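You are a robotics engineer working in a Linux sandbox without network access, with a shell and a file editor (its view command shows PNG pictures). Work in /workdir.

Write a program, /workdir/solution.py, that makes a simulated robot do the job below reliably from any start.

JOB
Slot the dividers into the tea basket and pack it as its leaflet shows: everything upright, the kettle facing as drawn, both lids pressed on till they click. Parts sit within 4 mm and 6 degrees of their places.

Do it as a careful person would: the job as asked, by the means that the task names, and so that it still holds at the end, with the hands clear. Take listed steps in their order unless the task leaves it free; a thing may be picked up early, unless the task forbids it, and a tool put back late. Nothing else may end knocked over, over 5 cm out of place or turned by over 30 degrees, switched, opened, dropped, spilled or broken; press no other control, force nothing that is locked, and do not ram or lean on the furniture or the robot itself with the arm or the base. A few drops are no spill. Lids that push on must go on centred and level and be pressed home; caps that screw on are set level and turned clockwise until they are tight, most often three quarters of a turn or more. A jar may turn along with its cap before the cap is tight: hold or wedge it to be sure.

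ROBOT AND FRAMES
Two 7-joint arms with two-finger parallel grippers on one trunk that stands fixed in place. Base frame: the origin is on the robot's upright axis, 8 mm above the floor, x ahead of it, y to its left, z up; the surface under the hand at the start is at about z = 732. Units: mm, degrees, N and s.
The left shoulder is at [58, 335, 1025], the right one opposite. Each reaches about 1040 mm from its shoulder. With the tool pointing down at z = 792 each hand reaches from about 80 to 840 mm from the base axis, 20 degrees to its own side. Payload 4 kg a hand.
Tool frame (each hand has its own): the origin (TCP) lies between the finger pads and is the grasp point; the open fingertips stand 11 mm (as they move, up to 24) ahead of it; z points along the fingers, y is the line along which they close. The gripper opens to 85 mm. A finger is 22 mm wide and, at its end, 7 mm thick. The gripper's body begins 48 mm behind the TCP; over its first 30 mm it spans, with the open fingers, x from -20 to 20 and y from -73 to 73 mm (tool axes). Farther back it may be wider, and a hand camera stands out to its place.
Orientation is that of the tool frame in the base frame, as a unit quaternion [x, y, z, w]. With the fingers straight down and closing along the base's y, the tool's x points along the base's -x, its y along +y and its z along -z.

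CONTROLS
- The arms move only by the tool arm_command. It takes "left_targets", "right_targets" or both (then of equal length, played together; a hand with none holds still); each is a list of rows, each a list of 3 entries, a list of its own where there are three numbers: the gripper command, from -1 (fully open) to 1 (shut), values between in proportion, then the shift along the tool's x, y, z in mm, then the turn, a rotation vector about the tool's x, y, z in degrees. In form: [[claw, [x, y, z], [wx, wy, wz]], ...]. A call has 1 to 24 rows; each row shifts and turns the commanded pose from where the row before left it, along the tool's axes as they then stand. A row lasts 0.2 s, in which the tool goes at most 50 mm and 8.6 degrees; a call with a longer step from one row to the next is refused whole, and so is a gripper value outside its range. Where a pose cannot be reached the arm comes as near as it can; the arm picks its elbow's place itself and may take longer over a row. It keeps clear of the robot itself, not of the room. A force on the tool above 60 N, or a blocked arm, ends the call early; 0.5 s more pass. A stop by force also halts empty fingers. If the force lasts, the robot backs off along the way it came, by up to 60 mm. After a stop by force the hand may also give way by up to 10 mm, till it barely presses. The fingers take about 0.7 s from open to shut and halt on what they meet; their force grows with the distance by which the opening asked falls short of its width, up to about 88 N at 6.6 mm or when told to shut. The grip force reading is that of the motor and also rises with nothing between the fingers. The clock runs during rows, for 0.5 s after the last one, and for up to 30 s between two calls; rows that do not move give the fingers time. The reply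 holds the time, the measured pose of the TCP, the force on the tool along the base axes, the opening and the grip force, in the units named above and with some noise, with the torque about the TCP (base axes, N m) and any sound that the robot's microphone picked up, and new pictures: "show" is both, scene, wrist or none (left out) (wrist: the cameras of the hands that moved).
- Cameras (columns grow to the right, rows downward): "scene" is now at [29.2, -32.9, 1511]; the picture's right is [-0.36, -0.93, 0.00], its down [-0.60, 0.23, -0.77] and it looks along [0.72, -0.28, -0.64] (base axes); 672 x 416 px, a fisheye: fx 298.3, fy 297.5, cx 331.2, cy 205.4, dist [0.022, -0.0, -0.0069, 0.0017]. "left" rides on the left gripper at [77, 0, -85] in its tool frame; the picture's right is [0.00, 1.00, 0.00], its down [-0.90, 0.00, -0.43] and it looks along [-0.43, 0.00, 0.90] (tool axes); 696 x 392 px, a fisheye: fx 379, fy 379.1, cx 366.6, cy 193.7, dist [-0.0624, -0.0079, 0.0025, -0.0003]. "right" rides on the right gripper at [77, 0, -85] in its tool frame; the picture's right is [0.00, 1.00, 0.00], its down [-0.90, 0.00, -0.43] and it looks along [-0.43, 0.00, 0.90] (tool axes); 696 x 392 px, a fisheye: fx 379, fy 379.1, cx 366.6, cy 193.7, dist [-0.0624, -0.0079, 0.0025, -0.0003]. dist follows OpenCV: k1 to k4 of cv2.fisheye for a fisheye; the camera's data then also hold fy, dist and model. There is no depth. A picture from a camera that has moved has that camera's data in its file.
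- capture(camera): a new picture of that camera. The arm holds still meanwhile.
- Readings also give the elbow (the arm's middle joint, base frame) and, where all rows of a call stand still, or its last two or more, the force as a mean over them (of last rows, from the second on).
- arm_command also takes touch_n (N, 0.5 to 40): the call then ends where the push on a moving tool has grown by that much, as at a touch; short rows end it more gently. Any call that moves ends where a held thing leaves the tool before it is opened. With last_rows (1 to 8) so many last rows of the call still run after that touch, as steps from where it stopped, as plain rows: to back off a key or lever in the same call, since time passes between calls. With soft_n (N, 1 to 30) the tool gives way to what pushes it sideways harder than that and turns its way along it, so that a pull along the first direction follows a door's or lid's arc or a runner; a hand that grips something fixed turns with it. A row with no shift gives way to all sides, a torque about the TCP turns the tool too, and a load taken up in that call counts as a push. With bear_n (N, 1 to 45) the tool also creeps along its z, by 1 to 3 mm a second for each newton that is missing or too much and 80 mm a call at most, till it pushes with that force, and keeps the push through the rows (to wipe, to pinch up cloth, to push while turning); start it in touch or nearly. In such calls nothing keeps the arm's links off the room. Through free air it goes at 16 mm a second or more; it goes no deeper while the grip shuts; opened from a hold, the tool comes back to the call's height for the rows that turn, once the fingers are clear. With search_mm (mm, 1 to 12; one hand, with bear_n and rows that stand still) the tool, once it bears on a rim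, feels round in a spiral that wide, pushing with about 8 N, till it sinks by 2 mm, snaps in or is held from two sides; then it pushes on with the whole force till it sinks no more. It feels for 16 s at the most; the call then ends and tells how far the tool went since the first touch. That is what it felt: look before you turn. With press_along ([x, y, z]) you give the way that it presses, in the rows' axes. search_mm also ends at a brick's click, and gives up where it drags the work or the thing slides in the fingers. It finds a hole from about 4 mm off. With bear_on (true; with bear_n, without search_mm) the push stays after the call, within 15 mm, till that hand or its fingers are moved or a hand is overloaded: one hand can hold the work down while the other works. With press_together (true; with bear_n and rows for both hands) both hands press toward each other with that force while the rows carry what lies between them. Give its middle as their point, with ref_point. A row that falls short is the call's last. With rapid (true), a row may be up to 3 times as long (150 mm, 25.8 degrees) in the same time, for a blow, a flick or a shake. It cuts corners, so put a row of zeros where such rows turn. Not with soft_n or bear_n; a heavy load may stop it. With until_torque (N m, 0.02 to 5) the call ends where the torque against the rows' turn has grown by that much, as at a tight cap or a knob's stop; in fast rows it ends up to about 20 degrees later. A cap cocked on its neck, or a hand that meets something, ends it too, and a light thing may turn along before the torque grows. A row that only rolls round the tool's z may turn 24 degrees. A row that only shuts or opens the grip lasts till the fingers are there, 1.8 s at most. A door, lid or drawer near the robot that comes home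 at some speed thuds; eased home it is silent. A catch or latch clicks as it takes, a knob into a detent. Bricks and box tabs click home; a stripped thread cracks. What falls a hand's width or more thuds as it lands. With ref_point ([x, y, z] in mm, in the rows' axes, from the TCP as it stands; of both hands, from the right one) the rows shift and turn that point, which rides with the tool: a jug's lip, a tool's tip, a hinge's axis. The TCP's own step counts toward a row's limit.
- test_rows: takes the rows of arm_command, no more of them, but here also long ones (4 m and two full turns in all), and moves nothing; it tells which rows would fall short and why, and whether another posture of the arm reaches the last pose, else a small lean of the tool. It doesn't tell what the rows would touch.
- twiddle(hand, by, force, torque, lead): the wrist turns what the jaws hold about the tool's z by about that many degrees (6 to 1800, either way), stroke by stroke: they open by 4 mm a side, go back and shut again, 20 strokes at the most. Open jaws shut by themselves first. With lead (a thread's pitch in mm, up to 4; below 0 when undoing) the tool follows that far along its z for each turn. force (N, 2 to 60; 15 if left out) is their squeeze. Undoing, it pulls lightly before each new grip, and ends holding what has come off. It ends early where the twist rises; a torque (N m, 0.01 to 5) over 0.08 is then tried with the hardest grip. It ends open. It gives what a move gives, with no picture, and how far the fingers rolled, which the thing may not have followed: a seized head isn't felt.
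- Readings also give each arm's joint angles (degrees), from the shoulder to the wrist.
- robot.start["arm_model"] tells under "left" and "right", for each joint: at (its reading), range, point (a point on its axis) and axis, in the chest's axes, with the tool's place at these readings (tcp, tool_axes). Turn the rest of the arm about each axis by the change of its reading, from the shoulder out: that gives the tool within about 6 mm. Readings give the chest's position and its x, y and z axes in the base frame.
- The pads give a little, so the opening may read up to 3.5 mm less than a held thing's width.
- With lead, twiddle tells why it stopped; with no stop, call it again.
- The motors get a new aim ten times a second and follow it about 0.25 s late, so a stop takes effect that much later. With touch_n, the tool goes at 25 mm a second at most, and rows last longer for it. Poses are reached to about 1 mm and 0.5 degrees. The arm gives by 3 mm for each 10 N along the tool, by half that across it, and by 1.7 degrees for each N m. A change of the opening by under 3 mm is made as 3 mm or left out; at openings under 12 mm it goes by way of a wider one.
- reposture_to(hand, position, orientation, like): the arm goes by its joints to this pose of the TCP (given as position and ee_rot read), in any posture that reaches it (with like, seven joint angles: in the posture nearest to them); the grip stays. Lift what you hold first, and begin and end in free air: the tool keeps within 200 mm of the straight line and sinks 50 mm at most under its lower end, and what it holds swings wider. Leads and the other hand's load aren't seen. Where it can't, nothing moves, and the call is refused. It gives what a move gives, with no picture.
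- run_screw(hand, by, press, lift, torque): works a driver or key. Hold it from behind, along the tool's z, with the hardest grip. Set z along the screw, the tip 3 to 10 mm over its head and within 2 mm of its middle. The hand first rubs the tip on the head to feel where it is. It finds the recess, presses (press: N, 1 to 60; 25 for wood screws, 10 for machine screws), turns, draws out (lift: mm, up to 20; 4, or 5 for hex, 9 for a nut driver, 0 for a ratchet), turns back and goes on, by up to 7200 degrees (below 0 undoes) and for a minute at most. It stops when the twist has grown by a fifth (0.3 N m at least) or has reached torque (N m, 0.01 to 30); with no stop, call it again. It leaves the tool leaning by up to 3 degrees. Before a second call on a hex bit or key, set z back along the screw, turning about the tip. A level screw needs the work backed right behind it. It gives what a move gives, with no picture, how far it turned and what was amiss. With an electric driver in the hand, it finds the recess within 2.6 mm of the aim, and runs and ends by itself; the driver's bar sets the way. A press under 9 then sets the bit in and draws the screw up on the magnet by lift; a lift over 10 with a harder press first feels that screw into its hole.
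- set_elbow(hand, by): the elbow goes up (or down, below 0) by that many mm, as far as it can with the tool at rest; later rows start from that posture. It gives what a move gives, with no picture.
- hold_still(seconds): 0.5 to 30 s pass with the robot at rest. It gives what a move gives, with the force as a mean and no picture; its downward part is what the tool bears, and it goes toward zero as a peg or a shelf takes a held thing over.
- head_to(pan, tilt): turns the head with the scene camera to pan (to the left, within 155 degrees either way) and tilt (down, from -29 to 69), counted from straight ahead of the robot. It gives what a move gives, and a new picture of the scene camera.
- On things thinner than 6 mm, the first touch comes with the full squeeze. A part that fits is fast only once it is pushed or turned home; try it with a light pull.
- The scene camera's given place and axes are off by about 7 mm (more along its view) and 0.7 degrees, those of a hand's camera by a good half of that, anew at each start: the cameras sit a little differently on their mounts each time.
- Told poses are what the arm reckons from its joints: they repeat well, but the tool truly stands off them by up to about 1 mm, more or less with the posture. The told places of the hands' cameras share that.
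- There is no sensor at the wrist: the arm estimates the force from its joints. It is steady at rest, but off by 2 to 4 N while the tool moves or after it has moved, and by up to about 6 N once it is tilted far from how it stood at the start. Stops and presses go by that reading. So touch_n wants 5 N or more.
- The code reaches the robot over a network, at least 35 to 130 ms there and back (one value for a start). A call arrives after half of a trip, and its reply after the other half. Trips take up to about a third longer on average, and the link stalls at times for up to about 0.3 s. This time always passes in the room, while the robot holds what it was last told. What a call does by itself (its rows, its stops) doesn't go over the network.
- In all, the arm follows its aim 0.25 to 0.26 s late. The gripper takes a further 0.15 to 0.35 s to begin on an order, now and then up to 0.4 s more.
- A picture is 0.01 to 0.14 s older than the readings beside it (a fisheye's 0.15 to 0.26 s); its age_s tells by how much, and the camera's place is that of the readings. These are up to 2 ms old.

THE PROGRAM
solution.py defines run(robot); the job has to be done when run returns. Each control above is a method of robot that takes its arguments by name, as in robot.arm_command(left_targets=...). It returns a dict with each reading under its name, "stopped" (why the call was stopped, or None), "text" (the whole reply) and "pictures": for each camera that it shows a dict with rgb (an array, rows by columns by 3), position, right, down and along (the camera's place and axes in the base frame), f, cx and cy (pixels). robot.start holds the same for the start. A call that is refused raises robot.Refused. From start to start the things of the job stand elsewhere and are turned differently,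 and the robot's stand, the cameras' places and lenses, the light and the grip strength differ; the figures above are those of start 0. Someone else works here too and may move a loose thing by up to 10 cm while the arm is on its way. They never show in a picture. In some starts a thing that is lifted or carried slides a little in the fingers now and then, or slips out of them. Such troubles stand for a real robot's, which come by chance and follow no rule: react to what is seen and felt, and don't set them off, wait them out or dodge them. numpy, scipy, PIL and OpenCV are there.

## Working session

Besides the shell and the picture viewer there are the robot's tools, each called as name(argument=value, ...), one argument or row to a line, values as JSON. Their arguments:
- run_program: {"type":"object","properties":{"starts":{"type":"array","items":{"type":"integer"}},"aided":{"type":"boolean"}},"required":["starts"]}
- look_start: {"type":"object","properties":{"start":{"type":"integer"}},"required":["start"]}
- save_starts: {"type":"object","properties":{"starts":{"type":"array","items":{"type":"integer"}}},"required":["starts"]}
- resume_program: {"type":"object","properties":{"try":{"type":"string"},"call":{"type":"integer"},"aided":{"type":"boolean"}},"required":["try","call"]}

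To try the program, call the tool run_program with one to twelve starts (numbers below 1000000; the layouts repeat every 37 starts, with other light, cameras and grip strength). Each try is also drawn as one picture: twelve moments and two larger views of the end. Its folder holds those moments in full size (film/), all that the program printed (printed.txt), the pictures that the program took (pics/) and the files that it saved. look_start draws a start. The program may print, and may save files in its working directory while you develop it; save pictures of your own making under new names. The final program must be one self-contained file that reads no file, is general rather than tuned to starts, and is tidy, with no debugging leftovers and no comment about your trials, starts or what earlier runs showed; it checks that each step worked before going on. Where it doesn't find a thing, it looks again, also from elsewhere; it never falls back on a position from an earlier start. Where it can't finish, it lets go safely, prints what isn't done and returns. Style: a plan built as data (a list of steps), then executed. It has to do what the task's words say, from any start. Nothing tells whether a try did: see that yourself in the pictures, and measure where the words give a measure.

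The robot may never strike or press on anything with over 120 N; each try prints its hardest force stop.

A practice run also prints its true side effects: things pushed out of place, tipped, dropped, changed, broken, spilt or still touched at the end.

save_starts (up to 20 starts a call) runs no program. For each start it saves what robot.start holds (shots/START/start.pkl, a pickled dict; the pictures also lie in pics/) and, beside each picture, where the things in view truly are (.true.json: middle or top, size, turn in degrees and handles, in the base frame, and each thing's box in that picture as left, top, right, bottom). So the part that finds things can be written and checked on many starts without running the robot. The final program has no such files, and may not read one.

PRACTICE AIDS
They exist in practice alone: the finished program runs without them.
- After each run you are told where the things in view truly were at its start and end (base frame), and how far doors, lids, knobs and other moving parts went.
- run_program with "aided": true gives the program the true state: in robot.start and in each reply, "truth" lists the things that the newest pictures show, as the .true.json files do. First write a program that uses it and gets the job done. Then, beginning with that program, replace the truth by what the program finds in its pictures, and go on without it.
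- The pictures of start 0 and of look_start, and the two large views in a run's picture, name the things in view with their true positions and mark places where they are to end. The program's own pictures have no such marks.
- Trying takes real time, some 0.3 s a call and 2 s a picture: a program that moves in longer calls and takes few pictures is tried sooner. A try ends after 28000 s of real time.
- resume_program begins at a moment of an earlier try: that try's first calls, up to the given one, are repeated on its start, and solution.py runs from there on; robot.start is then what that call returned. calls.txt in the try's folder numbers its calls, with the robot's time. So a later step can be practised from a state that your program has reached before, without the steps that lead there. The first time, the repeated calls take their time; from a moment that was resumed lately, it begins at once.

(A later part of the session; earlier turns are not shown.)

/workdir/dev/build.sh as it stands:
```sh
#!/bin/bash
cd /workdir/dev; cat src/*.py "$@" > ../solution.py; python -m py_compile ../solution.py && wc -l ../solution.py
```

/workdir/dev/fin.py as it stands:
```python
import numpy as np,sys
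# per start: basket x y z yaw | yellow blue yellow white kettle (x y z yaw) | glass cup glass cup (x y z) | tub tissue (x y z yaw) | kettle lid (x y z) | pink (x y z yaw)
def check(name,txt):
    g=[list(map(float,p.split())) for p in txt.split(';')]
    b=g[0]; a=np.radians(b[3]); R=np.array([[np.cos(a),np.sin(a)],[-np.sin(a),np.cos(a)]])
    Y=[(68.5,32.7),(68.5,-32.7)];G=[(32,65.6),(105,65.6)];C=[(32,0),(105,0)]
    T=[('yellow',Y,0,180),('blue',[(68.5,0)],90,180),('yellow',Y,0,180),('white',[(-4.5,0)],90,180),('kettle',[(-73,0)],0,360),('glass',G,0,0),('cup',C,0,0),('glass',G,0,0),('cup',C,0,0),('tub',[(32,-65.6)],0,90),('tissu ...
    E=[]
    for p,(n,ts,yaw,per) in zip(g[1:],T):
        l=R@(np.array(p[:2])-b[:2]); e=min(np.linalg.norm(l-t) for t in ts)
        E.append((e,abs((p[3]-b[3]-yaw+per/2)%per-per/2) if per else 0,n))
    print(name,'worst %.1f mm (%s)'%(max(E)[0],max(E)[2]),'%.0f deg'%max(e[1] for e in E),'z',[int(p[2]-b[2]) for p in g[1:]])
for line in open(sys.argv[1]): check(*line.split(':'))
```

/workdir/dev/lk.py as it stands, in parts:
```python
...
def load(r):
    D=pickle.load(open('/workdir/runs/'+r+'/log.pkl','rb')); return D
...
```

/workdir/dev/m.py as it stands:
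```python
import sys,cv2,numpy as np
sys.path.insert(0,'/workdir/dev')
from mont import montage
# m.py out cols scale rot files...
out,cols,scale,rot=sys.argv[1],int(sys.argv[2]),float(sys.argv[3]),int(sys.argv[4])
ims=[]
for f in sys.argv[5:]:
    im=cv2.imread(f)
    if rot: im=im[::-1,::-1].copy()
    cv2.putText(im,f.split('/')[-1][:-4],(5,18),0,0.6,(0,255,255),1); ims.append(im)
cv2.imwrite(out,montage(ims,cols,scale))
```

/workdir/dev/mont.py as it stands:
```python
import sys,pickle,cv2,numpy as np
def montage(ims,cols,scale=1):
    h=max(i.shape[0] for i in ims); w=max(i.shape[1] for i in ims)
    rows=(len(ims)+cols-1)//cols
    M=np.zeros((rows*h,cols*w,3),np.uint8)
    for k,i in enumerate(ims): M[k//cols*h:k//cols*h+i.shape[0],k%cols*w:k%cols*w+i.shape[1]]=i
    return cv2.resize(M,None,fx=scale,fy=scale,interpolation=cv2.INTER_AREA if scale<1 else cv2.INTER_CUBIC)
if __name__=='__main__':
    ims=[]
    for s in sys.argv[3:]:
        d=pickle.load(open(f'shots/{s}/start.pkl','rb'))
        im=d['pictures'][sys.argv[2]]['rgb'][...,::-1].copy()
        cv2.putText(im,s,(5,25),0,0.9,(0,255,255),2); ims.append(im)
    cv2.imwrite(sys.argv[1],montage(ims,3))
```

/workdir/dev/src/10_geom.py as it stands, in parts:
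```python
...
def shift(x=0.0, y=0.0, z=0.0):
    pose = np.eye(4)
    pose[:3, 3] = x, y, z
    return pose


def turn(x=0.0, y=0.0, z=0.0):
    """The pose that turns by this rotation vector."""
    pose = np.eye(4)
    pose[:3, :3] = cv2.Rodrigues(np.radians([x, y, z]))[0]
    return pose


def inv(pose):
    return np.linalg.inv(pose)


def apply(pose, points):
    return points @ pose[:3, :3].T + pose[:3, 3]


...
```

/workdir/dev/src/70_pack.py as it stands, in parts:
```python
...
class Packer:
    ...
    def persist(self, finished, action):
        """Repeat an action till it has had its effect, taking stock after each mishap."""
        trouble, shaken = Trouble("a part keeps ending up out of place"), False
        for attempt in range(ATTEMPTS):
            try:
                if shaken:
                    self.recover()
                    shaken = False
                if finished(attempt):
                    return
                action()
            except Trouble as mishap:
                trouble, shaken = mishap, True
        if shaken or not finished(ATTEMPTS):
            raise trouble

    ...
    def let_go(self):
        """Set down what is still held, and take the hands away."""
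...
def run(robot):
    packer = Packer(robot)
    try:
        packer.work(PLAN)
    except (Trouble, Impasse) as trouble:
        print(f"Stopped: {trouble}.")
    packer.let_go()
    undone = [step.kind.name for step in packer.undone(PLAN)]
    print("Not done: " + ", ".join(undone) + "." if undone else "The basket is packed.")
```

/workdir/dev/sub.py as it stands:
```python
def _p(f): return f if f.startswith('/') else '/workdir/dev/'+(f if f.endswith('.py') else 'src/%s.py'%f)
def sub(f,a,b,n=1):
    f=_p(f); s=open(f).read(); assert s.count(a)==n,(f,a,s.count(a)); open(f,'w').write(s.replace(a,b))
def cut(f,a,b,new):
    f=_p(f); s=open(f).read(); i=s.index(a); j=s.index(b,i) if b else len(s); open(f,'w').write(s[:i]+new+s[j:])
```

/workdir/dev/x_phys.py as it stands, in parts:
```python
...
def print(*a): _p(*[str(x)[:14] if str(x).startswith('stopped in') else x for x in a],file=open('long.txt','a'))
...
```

View /workdir/runs/032_start216/film.png

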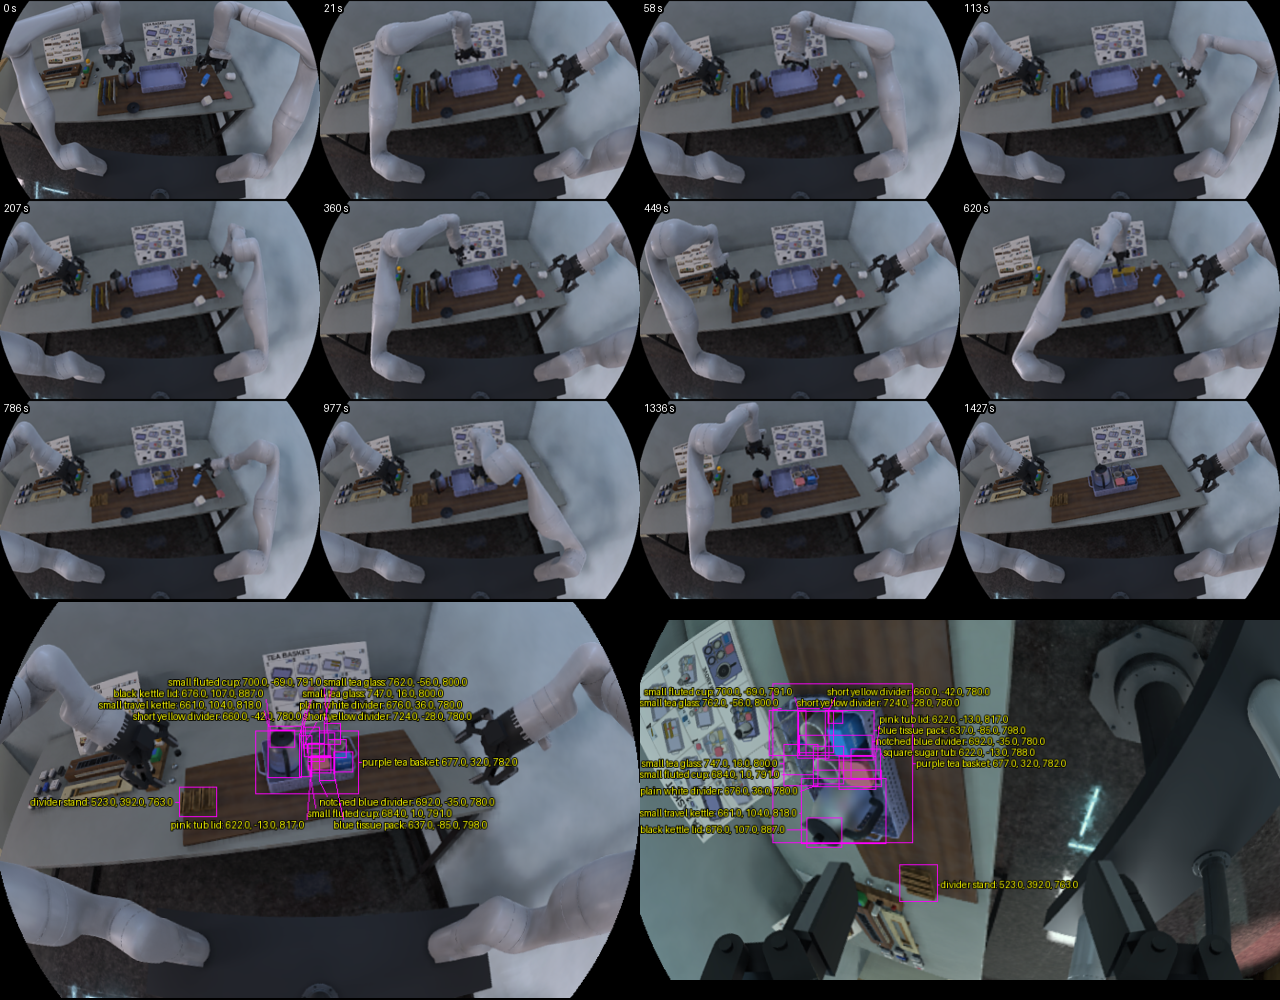

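```bash
cd /workdir; python - <<'E'
import numpy as np
np.set_printoptions(precision=1,suppress=True,linewidth=200)
L=[]
for line in open('dev/f032.txt'):
    g=[list(map(float,p.split())) for p in line.split(':')[1].split(';')]
    b=g[0]; v=np.array(g[2][:2])-g[4][:2]+np.array(g[11][:2])-g[10][:2]; a=np.radians(b[3]); R=np.array([[np.cos(a),np.sin(a)],[-np.sin(a),np.cos(a)]])
    L.append(np.r_[tuple(R@(np.array(g[i][:2])-b[:2]) for i in (5,12,10,11))])
L=np.array(L); print(L); print(L.mean(0),L.std(0))
E
cd dev; python - <<'E'
from lk import *
out=[]
for d in sorted(glob.glob('/workdir/runs/031*')+glob.glob('/workdir/runs/025*')):
    if not os.path.exists(d+'/log.pkl'): continue
    D=load(os.path.basename(d)); T=max([e['truth'] or [] for e in D['log'][-3:]][::-1],key=len); T={t['name']:t for t in T}
    b=T['purple tea basket']; B=inv(shift(*b['centre'])@turn(z=b['yaw']))
    out.append(np.r_[apply(B,np.array(T['small travel kettle']['centre']))[:2],apply(B,np.array(T['black kettle lid']['centre']))[:2]])
out=np.array(out); print(out.T); print(out.mean(0),out.std(0)); print(T['small travel kettle'])
E
ls ../runs/032_start216/pics/*.png | wc -l; grep -n capture ../runs/032_start216/calls.txt | sed -n '20,70p' | awk '{printf "%d:%s ",NR+19,$2}'; ls ../runs/032_start216/pics/*.png | sed -n '24,75p' | xargs -n1 basename | tr '\n' ' '
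```

```text
[[-72.7  -1.4 -72.2  14.9  32.5 -64.7 104.4 -64.5]
 [-71.3  -1.7 -71.3  14.4  32.2 -65.6 104.7 -64.7]
 [-72.1  -0.8 -71.9  15.3  32.5 -65.4 104.6 -66.6]
 [-72.4  -0.4 -71.8  15.6  32.4 -64.7 103.8 -65.2]
 [-74.   -0.9 -73.6  14.4  30.9 -65.6 104.8 -64.8]
 [-73.5  -2.9 -73.5  13.6  30.8 -65.5 104.7 -64.6]
 [-73.   -1.7 -72.8  14.3  31.9 -65.6 104.9 -64.8]
 [-73.8   0.6 -73.3  15.9  31.5 -63.7 105.  -65.3]
 [-73.5  -0.3 -73.9  16.   33.1 -64.5 105.7 -64.4]
 [-74.1  -1.2 -74.2  14.9  30.5 -64.  104.8 -64.8]]
[-73.   -1.1 -72.8  14.9  31.8 -64.9 104.7 -65. ] [0.9 0.9 1.  0.7 0.8 0.7 0.5 0.6]
[[-71.85 -71.43 -72.18 -73.23 -73.35 -74.96 -73.   -71.34 -72.44 -74.   -73.35 -73.54 -74.02]
 [ -0.24  -1.78  -0.47  -1.57  -0.    -1.03   0.68  -0.79   0.83  -1.    -1.85  -1.32  -0.58]
 [-72.37 -72.02 -71.37 -73.75 -73.24 -74.78 -73.26 -71.03 -72.47 -74.   -72.79 -73.86 -73.58]
 [ 15.87  14.33  15.63  13.95  16.27  15.25  16.2   14.24  16.96  14.    14.63  14.8   15.44]]
[-72.98  -0.7  -72.96  15.2 ] [1.04 0.83 1.04 0.92]
{'name': 'small travel kettle', 'centre': [724.0, 71.0, 809.0], 'size': [102.0, 160.0, 121.0], 'yaw': -92.0, 'tilt': 0, 'foot_top_z': [748.0, 869.0], 'handles': [[654.0, 73.0, 818.0]]}
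164
20:160.8 21:201.5 22:213.0 23:217.2 24:259.8 25:269.5 26:273.1 27:315.0 28:326.2 29:329.9 30:342.5 31:346.1 32:349.8 33:356.2 34:359.9 35:363.6 36:372.0 37:375.6 38:379.2 39:388.9 40:398.1 41:407.1 42:408.0 43:417.0 44:422.2 45:431.4 46:443.2 47:452.8 48:456.4 49:468.0 50:477.2 51:487.4 52:488.3 53:498.1 54:549.8 55:559.2 56:567.5 57:577.7 58:578.6 59:586.8 60:592.5 61:604.5 62:612.1 63:622.8 64:623.7 65:632.4 66:637.1 67:650.9 68:659.8 69:672.7 70:673.6 086_right.png 094_right.png 102_right.png 106_right.png 114_left.png 119_left.png 122_left.png 130_right.png 137_right.png 140_right.png 146_left.png 149_left.png 152_left.png 155_left.png 159_left.png 162_left.png 166_left.png 169_left.png 173_left.png 180_left.png 188_left.png 197_left.png 199_right.png 207_left.png 213_left.png 219_left.png 229_left.png 234_left.png 237_left.png 244_left.png 253_left.png 261_left.png 263_right.png 271_left.png 300_right.png 307_left.png 314_left.png 322_left.png 324_right.png 331_left.png 337_left.png 347_left.png 353_left.png 363_left.png 365_right.png 372_left.png 377_left.png 384_right.png 393_right.png 401_right.png 403_left.png 410_right.png 
```

```bash
cd /workdir/runs/032_start216/pics; python /workdir/dev/m.py /workdir/v/a.png 3 0.62 1 169_left.png 180_left.png 188_left.png 219_left.png 229_left.png 234_left.png 237_left.png 244_left.png 253_left.png 263_right.png 271_left.png 307_left.png; sed -n '225,305p' ../calls.txt | awk '{printf "%s:%s:%s ",$1,$2,substr($4,1,3)}'
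```

```text
225:477.2:cap 226:478.4:arm 227:479.4:arm 228:480.7:arm 229:485.1:arm 230:485.9:arm 231:486.6:arm 232:487.4:arm 233:487.4:cap 234:488.2:arm 235:488.3:cap 236:489.4:arm 237:490.2:arm 238:494.1:arm 239:495.2:arm 240:495.9:arm 241:497.2:arm 242:498.0:arm 243:498.1:cap 244:499.3:arm 245:500.4:arm 246:502.2:arm 247:508.0:arm 248:509.2:arm 249:511.3:arm 250:515.7:arm 251:517.2:arm 252:518.0:arm 253:519.7:arm 254:523.5:arm 255:524.9:arm 256:526.5:arm 257:528.3:arm 258:529.0:arm 259:529.8:arm 260:531.4:arm 261:535.1:arm 262:536.5:arm 263:538.2:arm 264:539.9:arm 265:541.7:arm 266:545.5:arm 267:547.1:arm 268:549.0:arm 269:549.8:arm 270:549.8:cap 271:551.2:arm 272:554.6:arm 273:557.6:arm 274:558.4:arm 275:559.1:arm 276:559.2:cap 277:560.8:arm 278:561.5:arm 279:565.1:arm 280:565.8:arm 281:566.6:arm 282:567.5:arm 283:567.5:cap 284:568.9:arm 285:569.9:arm 286:571.2:arm 287:575.4:arm 288:576.2:arm 289:576.9:arm 290:577.7:arm 291:577.7:cap 292:578.5:arm 293:578.6:cap 294:579.5:arm 295:583.5:arm 296:584.2:arm 297:585.0:arm 298:585.9:arm 299:586.7:arm 300:586.8:cap 301:588.8:arm 302:590.1:arm 303:591.7:arm 304:592.4:arm 305:592.5:cap 
```

View /workdir/v/a.png

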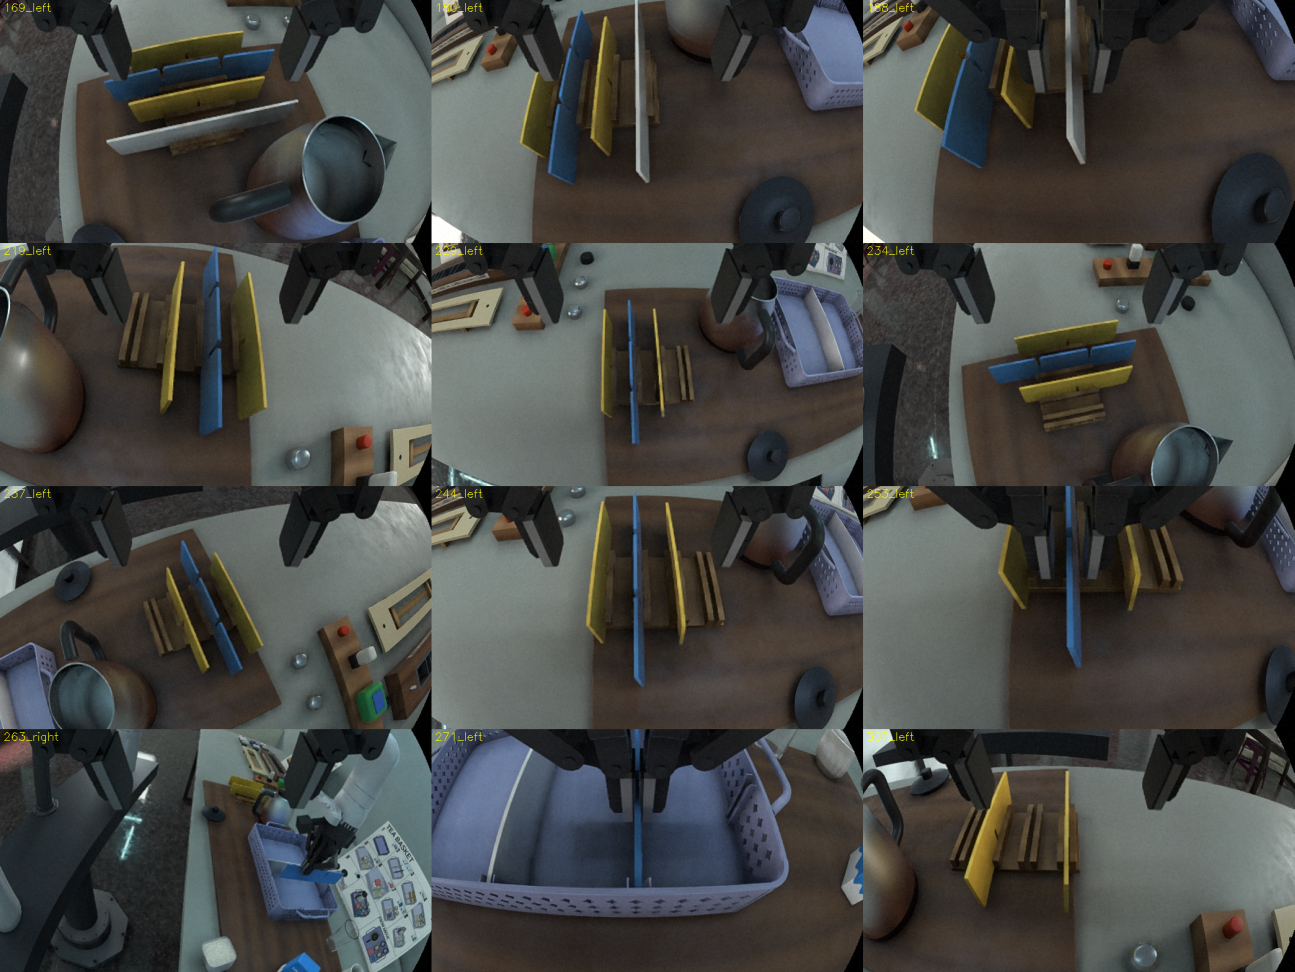

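```bash
cd /workdir/dev; cat > t.py <<'E'
from sub import *
sub('70_pack','''            except Trouble as mishap:
                trouble, shaken = mishap, True
''','''            except Trouble as mishap:
                print(f"Setback: {mishap}.")
                trouble, shaken = mishap, True
''')
sub('70_pack','''        print(f"Stopped: {trouble}.")
    packer.let_go()
''','''        print(f"Stopped: {trouble}.")
    finally:
        packer.let_go()
''')
E
python t.py; ./build.sh x_run.py
```

```text
2194 ../solution.py
```

run_program(
  starts=[226,229,234,238,241,244,246,247,248,256],
  aided=true,
)

```text
start 226: the program ran to its end; ended at 713 s after 553 calls; force stops 0; side effects: none; picture: runs/033_start226/film.png
truly, at the start (base frame, mm): purple tea basket middle [587.0, 8.0, 784.0], turned -74.0 degrees; short yellow divider middle [432.0, 408.0, 783.0], turned 16.0 degrees; notched blue divider middle [442.0, 376.0, 783.0], turned 16.0 degrees; short yellow divider middle [452.0, 343.0, 783.0], turned 16.0 degrees; plain white divider middle [461.0, 311.0, 783.0], turned 16.0 degrees; small travel kettle middle [541.0, 248.0, 816.0], turned -74.0 degrees; small tea glass middle [727.0, -201.0, 798.0], turned 106.0 degrees; small fluted cup middle [655.0, -245.0, 788.0], turned 147.0 degrees; small tea glass middle [744.0, -326.0, 798.0], turned 74.0 degrees; small fluted cup middle [661.0, -330.0, 788.0], turned 106.0 degrees; square sugar tub middle [546.0, -270.0, 785.0], turned -161.0 degrees; blue tissue pack middle [471.0, -116.0, 795.0], turned 30.0 degrees; black kettle lid middle [392.0, 112.0, 771.0], turned -167.0 degrees; pink tub lid middle [578.0, -370.0, 762.0], turned 90.0 degrees; wooden packing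 board middle [549.0, 12.0, 750.0], turned -74.0 degrees; divider stand middle [447.0, 360.0, 764.0], turned -74.0 degrees
truly, at the end (base frame, mm): purple tea basket middle [586.0, 10.0, 784.0], turned -73.0 degrees; short yellow divider middle [575.0, -67.0, 781.0], turned 107.0 degrees; notched blue divider middle [607.0, -56.0, 781.0], turned 17.0 degrees; short yellow divider middle [638.0, -47.0, 781.0], turned 107.0 degrees; plain white divider middle [586.0, 13.0, 781.0], turned 17.0 degrees; small travel kettle middle [562.0, 79.0, 820.0], turned -73.0 degrees; small tea glass middle [658.0, -1.0, 802.0], turned 108.0 degrees; small fluted cup middle [596.0, -20.0, 792.0], turned -169.0 degrees; small tea glass middle [679.0, -71.0, 802.0], turned 73.0 degrees; small fluted cup middle [617.0, -91.0, 792.0], turned 62.0 degrees; square sugar tub middle [535.0, -39.0, 789.0], turned -163.0 degrees; blue tissue pack middle [554.0, -111.0, 799.0], turned 107.0 degrees; black kettle lid middle [578.0, 84.0, 889.0], turned -168.0 degrees; pink tub lid middle [535.0, -39.0, 818.0], turned 107.0 degrees; divider stand middle [447.0, 360.0, 764.0], turned -73.0 degrees; chrome thumb nut middle [504.0, 528.0, 754.0], turned 103.0 degrees
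The basket is packed.
calls 553 t1083  0

start 229: the program ran to its end; ended at 695 s after 578 calls; force stops 0; side effects: none; picture: runs/033_start229/film.png
truly, at the start (base frame, mm): purple tea basket middle [550.0, 13.0, 779.0], turned -90.0 degrees; short yellow divider middle [515.0, 441.0, 778.0], turned 0.0 degrees; notched blue divider middle [515.0, 407.0, 778.0], turned 0.0 degrees; short yellow divider middle [515.0, 373.0, 778.0], turned 0.0 degrees; plain white divider middle [515.0, 339.0, 778.0], turned 0.0 degrees; small travel kettle middle [574.0, 256.0, 811.0], turned -90.0 degrees; small tea glass middle [625.0, -227.0, 793.0], turned 90.0 degrees; small fluted cup middle [525.0, -227.0, 783.0], turned 90.0 degrees; small tea glass middle [621.0, -306.0, 793.0], turned -155.0 degrees; small fluted cup middle [568.0, -399.0, 783.0], turned -178.0 degrees; square sugar tub middle [449.0, -237.0, 780.0], turned 104.0 degrees; blue tissue pack middle [389.0, -153.0, 790.0], turned -132.0 degrees; black kettle lid middle [365.0, 247.0, 766.0], turned -62.0 degrees; pink tub lid middle [392.0, -391.0, 757.0], turned -45.0 degrees; divider stand middle [515.0, 390.0, 759.0], turned -90.0 degrees; wooden packing board middle [515.0, 28.0, 745.0], turned -90.0 degrees
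truly, at the end (base frame, mm): purple tea basket middle [549.0, 10.0, 779.0], turned -89.0 degrees; short yellow divider middle [583.0, -58.0, 776.0], turned 91.0 degrees; notched blue divider middle [550.0, -59.0, 776.0], turned 1.0 degrees; short yellow divider middle [518.0, -59.0, 776.0], turned 90.0 degrees; plain white divider middle [550.0, 14.0, 776.0], turned 1.0 degrees; small travel kettle middle [548.0, 83.0, 815.0], turned -88.0 degrees; small tea glass middle [616.0, -21.0, 797.0], turned 28.0 degrees; small fluted cup middle [551.0, -93.0, 787.0], turned 151.0 degrees; small tea glass middle [616.0, -95.0, 797.0], turned -155.0 degrees; small fluted cup middle [550.0, -22.0, 787.0], turned -178.0 degrees; square sugar tub middle [484.0, -23.0, 784.0], turned 90.0 degrees; blue tissue pack middle [486.0, -96.0, 794.0], turned -90.0 degrees; black kettle lid middle [564.0, 83.0, 884.0], turned -60.0 degrees; pink tub lid middle [484.0, -23.0, 813.0], turned 0.0 degrees; divider stand middle [515.0, 390.0, 759.0], turned -90.0 degrees; chrome thumb nut middle [618.0, 532.0, 749.0], turned 87.0 degrees
The basket is packed.
calls 578 t1095  0

start 234: the program ran to its end; ended at 815 s after 628 calls; force stops 0; side effects: none; picture: runs/033_start234/film.png
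truly, at the start (base frame, mm): purple tea basket middle [513.0, 12.0, 787.0], turned -85.0 degrees; short yellow divider middle [444.0, 436.0, 787.0], turned 5.0 degrees; notched blue divider middle [446.0, 402.0, 787.0], turned 5.0 degrees; short yellow divider middle [449.0, 368.0, 787.0], turned 5.0 degrees; plain white divider middle [452.0, 334.0, 787.0], turned 5.0 degrees; small travel kettle middle [517.0, 256.0, 819.0], turned -85.0 degrees; small tea glass middle [612.0, -247.0, 801.0], turned -120.0 degrees; small fluted cup middle [515.0, -252.0, 792.0], turned -156.0 degrees; small tea glass middle [616.0, -326.0, 801.0], turned 95.0 degrees; small fluted cup middle [546.0, -349.0, 792.0], turned 8.0 degrees; square sugar tub middle [321.0, -317.0, 783.0], turned 4.0 degrees; blue tissue pack middle [368.0, 108.0, 799.0], turned -71.0 degrees; black kettle lid middle [381.0, 246.0, 775.0], turned -167.0 degrees; pink tub lid middle [321.0, -109.0, 763.0], turned 160.0 degrees; wooden packing board middle [477.0, 24.0, 754.0], turned -85.0 degrees; divider stand middle [448.0, 385.0, 768.0], turned -85.0 degrees
truly, at the end (base frame, mm): purple tea basket middle [513.0, 13.0, 787.0], turned -85.0 degrees; short yellow divider middle [551.0, -53.0, 785.0], turned 95.0 degrees; notched blue divider middle [519.0, -56.0, 785.0], turned 5.0 degrees; short yellow divider middle [486.0, -59.0, 785.0], turned 95.0 degrees; plain white divider middle [513.0, 17.0, 785.0], turned 5.0 degrees; small travel kettle middle [506.0, 84.0, 823.0], turned -86.0 degrees; small tea glass middle [582.0, -12.0, 805.0], turned 179.0 degrees; small fluted cup middle [521.0, -92.0, 796.0], turned 160.0 degrees; small tea glass middle [587.0, -86.0, 805.0], turned 95.0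 degrees; small fluted cup middle [516.0, -18.0, 796.0], turned 7.0 degrees; square sugar tub middle [451.0, -25.0, 793.0], turned 4.0 degrees; blue tissue pack middle [456.0, -97.0, 803.0], turned -85.0 degrees; black kettle lid middle [522.0, 86.0, 892.0], turned -169.0 degrees; pink tub lid middle [451.0, -25.0, 822.0], turned -176.0 degrees; divider stand middle [448.0, 385.0, 768.0], turned -85.0 degrees; chrome thumb nut middle [524.0, 591.0, 758.0], turned 92.0 degrees
The basket is packed.
calls 628 t1203  0

start 238: the program ran to its end; ended at 844 s after 615 calls; force stops 0; side effects: none; picture: runs/033_start238/film.png
truly, at the start (base frame, mm): purple tea basket middle [699.0, -4.0, 782.0], turned -82.0 degrees; short yellow divider middle [608.0, 415.0, 782.0], turned 8.0 degrees; notched blue divider middle [612.0, 381.0, 782.0], turned 8.0 degrees; short yellow divider middle [616.0, 348.0, 782.0], turned 8.0 degrees; plain white divider middle [621.0, 314.0, 782.0], turned 8.0 degrees; small travel kettle middle [690.0, 240.0, 814.0], turned -82.0 degrees; small tea glass middle [834.0, -229.0, 796.0], turned -73.0 degrees; small fluted cup middle [729.0, -239.0, 787.0], turned -89.0 degrees; small tea glass middle [833.0, -391.0, 796.0], turned 119.0 degrees; small fluted cup middle [720.0, -350.0, 787.0], turned 98.0 degrees; square sugar tub middle [549.0, 28.0, 784.0], turned -102.0 degrees; blue tissue pack middle [555.0, -378.0, 794.0], turned 21.0 degrees; black kettle lid middle [500.0, 133.0, 770.0], turned 166.0 degrees; pink tub lid middle [619.0, -457.0, 755.0], turned -93.0 degrees; divider stand middle [614.0, 365.0, 763.0], turned -82.0 degrees; wooden packing board middle [662.0, 6.0, 749.0], turned -82.0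 degrees
truly, at the end (base frame, mm): purple tea basket middle [697.0, -4.0, 782.0], turned -83.0 degrees; short yellow divider middle [674.0, -76.0, 780.0], turned 97.0 degrees; notched blue divider middle [706.0, -72.0, 780.0], turned -173.0 degrees; short yellow divider middle [739.0, -68.0, 780.0], turned -83.0 degrees; plain white divider middle [697.0, 0.0, 780.0], turned 7.0 degrees; small travel kettle middle [687.0, 68.0, 818.0], turned -82.0 degrees; small tea glass middle [776.0, -100.0, 800.0], turned -44.0 degrees; small fluted cup middle [703.0, -36.0, 791.0], turned -89.0 degrees; small tea glass middle [767.0, -28.0, 800.0], turned 143.0 degrees; small fluted cup middle [711.0, -108.0, 791.0], turned 98.0 degrees; square sugar tub middle [638.0, -44.0, 788.0], turned -82.0 degrees; blue tissue pack middle [645.0, -117.0, 798.0], turned 97.0 degrees; black kettle lid middle [703.0, 70.0, 887.0], turned 105.0 degrees; pink tub lid middle [638.0, -44.0, 817.0], turned 8.0 degrees; divider stand middle [614.0, 365.0, 763.0], turned -82.0 degrees
The basket is packed.
calls 615 t1239  0

start 241: the program ran to its end; ended at 780 s after 644 calls; force stops 0; side effects: none; picture: runs/033_start241/film.png
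truly, at the start (base frame, mm): purple tea basket middle [614.0, -62.0, 780.0], turned -100.0 degrees; short yellow divider middle [651.0, 366.0, 780.0], turned -10.0 degrees; notched blue divider middle [646.0, 332.0, 780.0], turned -10.0 degrees; short yellow divider middle [640.0, 299.0, 780.0], turned -10.0 degrees; plain white divider middle [634.0, 265.0, 780.0], turned -10.0 degrees; small travel kettle middle [678.0, 173.0, 813.0], turned -100.0 degrees; small tea glass middle [668.0, -302.0, 794.0], turned -69.0 degrees; small fluted cup middle [564.0, -299.0, 785.0], turned 147.0 degrees; small tea glass middle [613.0, -471.0, 794.0], turned 169.0 degrees; small fluted cup middle [617.0, -399.0, 785.0], turned -9.0 degrees; square sugar tub middle [432.0, -204.0, 782.0], turned 11.0 degrees; blue tissue pack middle [434.0, 34.0, 792.0], turned -81.0 degrees; black kettle lid middle [486.0, 181.0, 768.0], turned 49.0 degrees; pink tub lid middle [496.0, -475.0, 755.0], turned 11.0 degrees; divider stand middle [643.0, 315.0, 761.0], turned -100.0 degrees; wooden packing board middle [582.0, -42.0, 747.0], turned -100.0 degrees
truly, at the end (base frame, mm): purple tea basket middle [616.0, -59.0, 780.0], turned -100.0 degrees; short yellow divider middle [636.0, -132.0, 778.0], turned -99.0 degrees; notched blue divider middle [604.0, -127.0, 778.0], turned 170.0 degrees; short yellow divider middle [572.0, -121.0, 778.0], turned 80.0 degrees; plain white divider middle [616.0, -55.0, 778.0], turned -10.0 degrees; small travel kettle middle [627.0, 13.0, 817.0], turned -99.0 degrees; small tea glass middle [675.0, -101.0, 798.0], turned -71.0 degrees; small fluted cup middle [598.0, -162.0, 789.0], turned 160.0 degrees; small tea glass middle [662.0,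 -174.0, 798.0], turned 170.0 degrees; small fluted cup middle [610.0, -89.0, 789.0], turned -10.0 degrees; square sugar tub middle [546.0, -78.0, 786.0], turned -10.0 degrees; blue tissue pack middle [533.0, -150.0, 796.0], turned -100.0 degrees; black kettle lid middle [643.0, 11.0, 885.0], turned 51.0 degrees; pink tub lid middle [546.0, -78.0, 815.0], turned -100.0 degrees; divider stand middle [643.0, 316.0, 761.0], turned -100.0 degrees
Setback: the cup is not between the fingers.
The basket is packed.
calls 644 t1145 c309 the cup is not between the fingers 1

start 244: the program ran to its end; ended at 757 s after 621 calls; force stops 0; side effects: none; picture: runs/033_start244/film.png
truly, at the start (base frame, mm): purple tea basket middle [653.0, -56.0, 778.0], turned -108.0 degrees; short yellow divider middle [704.0, 387.0, 778.0], turned -12.0 degrees; notched blue divider middle [697.0, 354.0, 778.0], turned -12.0 degrees; short yellow divider middle [691.0, 321.0, 778.0], turned -12.0 degrees; plain white divider middle [684.0, 287.0, 778.0], turned -12.0 degrees; small travel kettle middle [725.0, 194.0, 811.0], turned -102.0 degrees; small tea glass middle [678.0, -289.0, 792.0], turned 78.0 degrees; small fluted cup middle [580.0, -269.0, 783.0], turned 78.0 degrees; small tea glass middle [702.0, -388.0, 792.0], turned 75.0 degrees; small fluted cup middle [560.0, -352.0, 783.0], turned -139.0 degrees; square sugar tub middle [440.0, -139.0, 780.0], turned -4.0 degrees; blue tissue pack middle [511.0, 3.0, 790.0], turned 81.0 degrees; black kettle lid middle [506.0, 246.0, 765.0], turned 0.0 degrees; pink tub lid middle [457.0, -324.0, 757.0], turned -106.0 degrees; wooden packing board middle [621.0, -17.0, 745.0], turned -102.0 degrees
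truly, at the end (base frame, mm): purple tea basket middle [656.0, -51.0, 778.0], turned -108.0 degrees; short yellow divider middle [604.0, -106.0, 776.0], turned 71.0 degrees; notched blue divider middle [635.0, -116.0, 776.0], turned -18.0 degrees; short yellow divider middle [666.0, -126.0, 776.0], turned 72.0 degrees; plain white divider middle [658.0, -47.0, 776.0], turned -18.0 degrees; small travel kettle middle [678.0, 18.0, 815.0], turned -108.0 degrees; small tea glass middle [710.0, -103.0, 796.0], turned 97.0 degrees; small fluted cup middle [623.0, -151.0, 787.0], turned 113.0 degrees; small tea glass middle [686.0, -171.0, 796.0], turned 70.0 degrees; small fluted cup middle [647.0, -82.0, 787.0], turned -147.0 degrees; square sugar tub middle [585.0, -59.0, 784.0], turned -18.0 degrees; blue tissue pack middle [562.0, -129.0, 794.0], turned 72.0 degrees; black kettle lid middle [693.0, 13.0, 883.0], turned 115.0 degrees; pink tub lid middle [585.0, -59.0, 813.0], turned -108.0 degrees; divider stand middle [694.0, 337.0, 759.0], turned -101.0 degrees
The basket is packed.
calls 621 t1162  0

start 246: the program ran to its end; ended at 718 s after 597 calls; force stops 0; side effects: none; picture: runs/033_start246/film.png
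truly, at the start (base frame, mm): purple tea basket middle [686.0, -23.0, 787.0], turned -86.0 degrees; short yellow divider middle [619.0, 401.0, 787.0], turned 4.0 degrees; notched blue divider middle [621.0, 367.0, 787.0], turned 4.0 degrees; short yellow divider middle [624.0, 333.0, 787.0], turned 4.0 degrees; plain white divider middle [626.0, 299.0, 787.0], turned 4.0 degrees; small travel kettle middle [692.0, 221.0, 819.0], turned -86.0 degrees; small tea glass middle [819.0, -254.0, 801.0], turned -29.0 degrees; small fluted cup middle [718.0, -263.0, 792.0], turned 139.0 degrees; small tea glass middle [798.0, -352.0, 801.0], turned -59.0 degrees; small fluted cup middle [691.0, -356.0, 792.0], turned 175.0 degrees; square sugar tub middle [728.0, -459.0, 783.0], turned 8.0 degrees; blue tissue pack middle [522.0, 28.0, 799.0], turned 45.0 degrees; black kettle lid middle [494.0, 222.0, 775.0], turned 102.0 degrees; pink tub lid middle [555.0, -350.0, 765.0], turned -65.0 degrees; wooden packing board middle [650.0, -11.0, 754.0], turned -86.0 degrees; divider stand middle [622.0, 350.0, 768.0], turned -86.0 degrees
truly, at the end (base frame, mm): purple tea basket middle [686.0, -22.0, 787.0], turned -85.0 degrees; short yellow divider middle [725.0, -87.0, 785.0], turned -85.0 degrees; notched blue divider middle [692.0, -90.0, 785.0], turned -175.0 degrees; short yellow divider middle [660.0, -93.0, 785.0], turned 95.0 degrees; plain white divider middle [685.0, -18.0, 785.0], turned 5.0 degrees; small travel kettle middle [678.0, 51.0, 823.0], turned -84.0 degrees; small tea glass middle [760.0, -121.0, 805.0], turned -5.0 degrees; small fluted cup middle [696.0, -126.0, 796.0], turned 93.0 degrees; small tea glass middle [754.0, -48.0, 805.0], turned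 -62.0 degrees; small fluted cup middle [689.0, -53.0, 796.0], turned 176.0 degrees; square sugar tub middle [624.0, -59.0, 793.0], turned 95.0 degrees; blue tissue pack middle [631.0, -131.0, 803.0], turned 95.0 degrees; black kettle lid middle [694.0, 53.0, 892.0], turned 163.0 degrees; pink tub lid middle [624.0, -59.0, 822.0], turned -85.0 degrees; divider stand middle [622.0, 350.0, 768.0], turned -86.0 degrees
The basket is packed.
calls 597 t1067  0

start 247: the program ran to its end; ended at 790 s after 625 calls; force stops 0; side effects: none; picture: runs/033_start247/film.png
truly, at the start (base frame, mm): purple tea basket middle [611.0, -10.0, 786.0], turned -84.0 degrees; short yellow divider middle [530.0, 412.0, 786.0], turned 6.0 degrees; notched blue divider middle [534.0, 378.0, 786.0], turned 6.0 degrees; short yellow divider middle [538.0, 345.0, 786.0], turned 6.0 degrees; plain white divider middle [541.0, 311.0, 786.0], turned 6.0 degrees; small travel kettle middle [609.0, 235.0, 819.0], turned -84.0 degrees; small tea glass middle [711.0, -240.0, 800.0], turned 96.0 degrees; small fluted cup middle [604.0, -236.0, 791.0], turned 148.0 degrees; small tea glass middle [759.0, -322.0, 800.0], turned 167.0 degrees; small fluted cup middle [671.0, -325.0, 791.0], turned -2.0 degrees; square sugar tub middle [484.0, -384.0, 788.0], turned 36.0 degrees; blue tissue pack middle [408.0, 107.0, 798.0], turned 163.0 degrees; black kettle lid middle [420.0, -87.0, 774.0], turned 159.0 degrees; pink tub lid middle [635.0, -447.0, 760.0], turned 180.0 degrees; wooden packing board middle [574.0, 2.0, 753.0], turned -84.0 degrees; divider stand middle [536.0, 362.0, 767.0], turned -84.0 degrees
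truly, at the end (base frame, mm): purple tea basket middle [611.0, -5.0, 786.0], turned -84.0 degrees; short yellow divider middle [651.0, -69.0, 784.0], turned 96.0 degrees; notched blue divider middle [619.0, -73.0, 784.0], turned -174.0 degrees; short yellow divider middle [586.0, -77.0, 784.0], turned 96.0 degrees; plain white divider middle [611.0, -1.0, 784.0], turned 6.0 degrees; small travel kettle middle [601.0, 66.0, 823.0], turned -84.0 degrees; small tea glass middle [680.0, -29.0, 804.0], turned 96.0 degrees; small fluted cup middle [615.0, -39.0, 795.0], turned 120.0 degrees; small tea glass middle [688.0, -102.0, 804.0], turned 164.0 degrees; small fluted cup middle [621.0, -109.0, 795.0], turned 56.0 degrees; square sugar tub middle [550.0, -44.0, 792.0], turned 6.0 degrees; blue tissue pack middle [557.0, -117.0, 802.0], turned 96.0 degrees; black kettle lid middle [617.0, 68.0, 891.0], turned 162.0 degrees; pink tub lid middle [550.0, -44.0, 821.0], turned 96.0 degrees; divider stand middle [536.0, 362.0, 767.0], turned -84.0 degrees; chrome thumb nut middle [583.0, 535.0, 757.0], turned 96.0 degrees
The basket is packed.
calls 625 t1165  0

start 248: the program ran to its end; ended at 798 s after 628 calls; force stops 0; side effects: none; picture: runs/033_start248/film.png
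truly, at the start (base frame, mm): purple tea basket middle [526.0, -20.0, 778.0], turned -95.0 degrees; short yellow divider middle [527.0, 409.0, 778.0], turned -5.0 degrees; notched blue divider middle [524.0, 375.0, 778.0], turned -5.0 degrees; short yellow divider middle [521.0, 341.0, 778.0], turned -5.0 degrees; plain white divider middle [518.0, 308.0, 778.0], turned -5.0 degrees; small travel kettle middle [570.0, 220.0, 811.0], turned -95.0 degrees; small tea glass middle [587.0, -285.0, 792.0], turned 169.0 degrees; small fluted cup middle [481.0, -257.0, 783.0], turned 85.0 degrees; small tea glass middle [609.0, -426.0, 792.0], turned 47.0 degrees; small fluted cup middle [522.0, -378.0, 783.0], turned 48.0 degrees; square sugar tub middle [431.0, -451.0, 775.0], turned 21.0 degrees; blue tissue pack middle [361.0, 123.0, 790.0], turned -107.0 degrees; black kettle lid middle [396.0, 248.0, 766.0], turned -156.0 degrees; pink tub lid middle [375.0, -264.0, 757.0], turned -8.0 degrees; wooden packing board middle [492.0, -2.0, 745.0], turned -95.0 degrees; tea basket leaflet middle [788.0, -262.0, 873.0], turned -99.0 degrees
truly, at the end (base frame, mm): purple tea basket middle [525.0, -20.0, 778.0], turned -94.0 degrees; short yellow divider middle [553.0, -91.0, 776.0], turned 85.0 degrees; notched blue divider middle [520.0, -89.0, 776.0], turned -4.0 degrees; short yellow divider middle [487.0, -86.0, 776.0], turned 86.0 degrees; plain white divider middle [525.0, -16.0, 776.0], turned -5.0 degrees; small travel kettle middle [531.0, 53.0, 815.0], turned -93.0 degrees; small tea glass middle [582.0, -128.0, 796.0], turned 170.0 degrees; small fluted cup middle [517.0, -125.0, 787.0], turned 86.0 degrees; small tea glass middle [588.0, -57.0, 796.0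], turned 48.0 degrees; small fluted cup middle [523.0, -52.0, 787.0], turned 46.0 degrees; square sugar tub middle [457.0, -46.0, 784.0], turned -5.0 degrees; blue tissue pack middle [452.0, -120.0, 794.0], turned -94.0 degrees; black kettle lid middle [547.0, 52.0, 883.0], turned -155.0 degrees; pink tub lid middle [457.0, -46.0, 813.0], turned -4.0 degrees; divider stand middle [523.0, 358.0, 759.0], turned -95.0 degrees; chrome thumb nut middle [602.0, 520.0, 749.0], turned 85.0 degrees
Setback: the cup is not where it was.
The basket is packed.
calls 628 t1180 c289 the cup is not where it was 1

start 256: the program ran to its end; ended at 734 s after 561 calls; force stops 0; side effects: none; picture: runs/033_start256/film.png
truly, at the start (base frame, mm): purple tea basket middle [654.0, 31.0, 775.0], turned -78.0 degrees; short yellow divider middle [531.0, 442.0, 775.0], turned 12.0 degrees; notched blue divider middle [538.0, 409.0, 775.0], turned 12.0 degrees; short yellow divider middle [545.0, 376.0, 775.0], turned 12.0 degrees; plain white divider middle [552.0, 342.0, 775.0], turned 12.0 degrees; small travel kettle middle [632.0, 277.0, 808.0], turned 102.0 degrees; small tea glass middle [778.0, -188.0, 789.0], turned 102.0 degrees; small fluted cup middle [680.0, -209.0, 780.0], turned 102.0 degrees; small tea glass middle [836.0, -295.0, 789.0], turned -160.0 degrees; small fluted cup middle [709.0, -366.0, 780.0], turned -82.0 degrees; square sugar tub middle [563.0, -229.0, 777.0], turned 54.0 degrees; blue tissue pack middle [499.0, -69.0, 787.0], turned -9.0 degrees; black kettle lid middle [461.0, 72.0, 763.0], turned -137.0 degrees; pink tub lid middle [551.0, -331.0, 754.0], turned -26.0 degrees; divider stand middle [542.0, 392.0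, 756.0], turned -78.0 degrees; wooden packing board middle [617.0, 38.0, 742.0], turned -78.0 degrees
truly, at the end (base frame, mm): purple tea basket middle [653.0, 33.0, 775.0], turned -78.0 degrees; short yellow divider middle [700.0, -26.0, 773.0], turned 103.0 degrees; notched blue divider middle [668.0, -34.0, 773.0], turned -168.0 degrees; short yellow divider middle [636.0, -41.0, 773.0], turned 102.0 degrees; plain white divider middle [652.0, 37.0, 773.0], turned 12.0 degrees; small travel kettle middle [637.0, 106.0, 812.0], turned -78.0 degrees; small tea glass middle [724.0, 18.0, 793.0], turned 106.0 degrees; small fluted cup middle [676.0, -68.0, 784.0], turned 57.0 degrees; small tea glass middle [739.0, -53.0, 793.0], turned -118.0 degrees; small fluted cup middle [660.0, 3.0, 784.0], turned -82.0 degrees; square sugar tub middle [597.0, -10.0, 781.0], turned 13.0 degrees; blue tissue pack middle [612.0, -83.0, 791.0], turned -77.0 degrees; black kettle lid middle [653.0, 109.0, 880.0], turned -137.0 degrees; pink tub lid middle [597.0, -10.0, 810.0], turned 13.0 degrees; divider stand middle [542.0, 393.0, 756.0], turned -78.0 degrees
The basket is packed.
calls 561 t1132  0
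```

```bash
cd /workdir/dev; python chk.py 033 2>&1 | cut -c1-260; for s in 241 248; do echo == $s; grep -B4 -A12 TROUBLE ../runs/033_start$s/long.txt | cut -c1-150; done
```

```text
033_start226 basket [0.1 0.1] 0.1; white divider [ 1.6  0.9 -0.6] y-0 t0; yellow divider [ 1.9 -0.4 -0.6] y-0 t0; sugar tub [-0.1  2.5 -1. ] y-0 t0; pink lid [-0.1  2.5 -0.3] y-0 t0; kettle [-0.  -3.  -0.7] y-0 t0
033_start229 basket [ 1.1 -0.5] -0.1; cup [-2.   0.4 -1.3] y0 t0
033_start234 basket [-0.8  0.3] -0.3; kettle [ 1.7 -1.4 -1.1] y-1 t0
033_start238 basket [-0.5  0.6] 0.4; cup [ 0.5  1.8 -0.6] y0 t0; sugar tub [ 0.   1.9 -0.1] y1 t0; pink lid [0.  1.9 0.7] y1 t0
033_start241 basket [-0.5  1.7] 0.3; cup [-1.4 -0.8 -1.8] y0 t0; sugar tub [-1.4 -0.2 -1.3] y-0 t0; kettle [ 0.2 -1.7 -0.9] y1 t0; kettle lid [-0.6 -0.2 -2. ] y0 t0
033_start244 basket [0.4 0.2] -0.1; cup [ 0.3  1.1 -1.8] y0 t0; sugar tub [-2.3  0.6 -1.3] y0 t0; pink lid [-2.3  0.6 -0.5] y0 t0; glass [ 0.6  1.9 -0.9] y0 t0; kettle lid [ 0.7  0.2 -2. ] y0 t0
033_start246 basket [-0.3  0.9] 0.1; tissue pack [-1.3  1.2  1. ] y-0 t0; kettle [-0.4 -1.9 -0.2] y1 t0
033_start247 basket [0.1 0.1] 0.3; cup [ 2.2  0.2 -1.5] y0 t0; cup [-0.5 -1.5 -1.5] y0 t0; kettle [ 1.3 -2.5 -0.7] y-0 t0; kettle lid [ 1.1 -1.  -1.7] y0 t0
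033_start248 basket [0.2 1. ] -0.4; glass [-1.7 -0.5 -0.7] y0 t0; kettle lid [-0.5  1.4 -1.8] y0 t0
033_start256 basket [0.3 1.4] 0.4; sugar tub [-2.   1.7  0.1] y1 t0; pink lid [-2.   1.7  0.8] y1 t0; glass [-2.1  0.5  0.4] y0 t0; glass [-2.6 -0.   0.4] y0 t0
== 241
c298 STEP cup t729
c298  pick right cost 2.8 (564.1 -297.6 752.9 y-99.2 t0.0) tool (564.1 -297.6 825.1 y35.8 t180.0) -> (597.6 -161.1 829.1 y80.2 t180.0)
c304    refit cup [47] True m0.63 d0.5/1.9 
c307    slide stop [ 0.2 -0.5  2.1] [1. 0. 3.]
c309 TROUBLE grip the cup is not between the fingers
c309 RECOVER
c327    refit basket [49, 50, 51] True m0.73 d0.4/0.2 
c327    refit glass [49, 50, 51] True m0.62 d0.2/0.9 
c327    refit glass [49, 50, 51] True m0.53 d0.2/0.1 
c327    refit cup [49, 50, 51] False m0.00 d0.0/0.0 
c327    refit pink lid [49, 50, 51] True m0.60 d1.1/0.4 
c327    refit cup [49, 50, 51] True m0.57 d0.9/0.2 (30.5 -0.7 4.0 y1.2 t0.0)
c327    refit sugar tub [49, 50, 51] True m0.59 d0.2/0.3 
c327    refit tissue pack [49, 50, 51] True m0.55 d1.8/1.9 
c327    seek cup 38 1.03 0.00 0.20 0.11 0.08 0.00
c327   add cup (517.3 -236.2 752.9 y-99.4 t0.0)
c327 STEP cup t762
== 248
c283    refit cup [46] True m0.63 d0.3/0.1 (32.2 0.2 4.0 y-0.1 t0.0)
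c283 STEP cup t753
c283  pick right cost 3.0 (481.3 -256.7 750.7 y-93.8 t0.0) tool (481.3 -256.7 822.9 y86.2 t180.0) -> (517.4 -123.6 826.9 y85.7 t180.0)
c289    refit cup [47] False m0.00 d0.0/0.0 
c289 TROUBLE grip the cup is not where it was
c289 RECOVER
c305    refit basket [48, 49, 50] True m0.69 d0.5/0.0 
c305    refit glass [48, 49, 50] True m0.64 d0.3/1.1 
c305    refit glass [48, 49, 50] True m0.55 d0.2/0.2 
c305    refit cup [48, 49, 50] False m0.01 d0.0/0.0 
c305    refit cup [48, 49, 50] True m0.69 d0.5/0.2 (31.8 0.3 4.0 y-0.3 t0.0)
c305    refit pink lid [48, 49, 50] True m0.62 d0.3/0.1 
c305    refit tissue pack [48, 49, 50] True m0.51 d1.2/0.6 
c305    refit sugar tub [48, 49, 50] True m0.39 d0.4/1.1 
c305    seek cup 38 1.01 0.00 0.00 0.16 0.00 0.00
c305   add cup (436.8 -319.6 750.7 y-94.8 t0.0)
c305 STEP cup t776
```

```bash
cd /workdir/runs; n=0; for f in 01[6-9]*/long.txt 02[0-5]*/long.txt 031*/long.txt 033*/long.txt; do n=$((n+1)); grep -E 'TROUBLE.*(did not come up|slipped|left the tool)' $f | sed "s|^|${f%/*} |" | cut -c1-130; done; echo $n tries
```

```text
021_start22 c329 TROUBLE pick the sugar tub did not come up
021_start56 c273 TROUBLE pick the cup did not come up
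021_start65 c557 TROUBLE lower the right hand was stopped: stopped in row 5 (right hand): the held thing left the tool; the comman
021_start69 c199 TROUBLE pick the blue divider did not come up
021_start69 c303 TROUBLE pick the yellow divider did not come up
021_start69 c507 TROUBLE pick the sugar tub did not come up
023_start54 c103 TROUBLE pick the white divider did not come up
023_start69 c197 TROUBLE pick the yellow divider did not come up
023_start69 c643 TROUBLE pick the glass did not come up
031_start151 c703 TROUBLE advance the kettle lid did not come up
031_start153 c293 TROUBLE advance the cup did not come up
031_start156 c505 TROUBLE advance the glass did not come up
031_start158 c172 TROUBLE advance the yellow divider did not come up
031_start178 c694 TROUBLE advance the kettle did not come up
031_start184 c247 TROUBLE advance the yellow divider did not come up
66 tries
```

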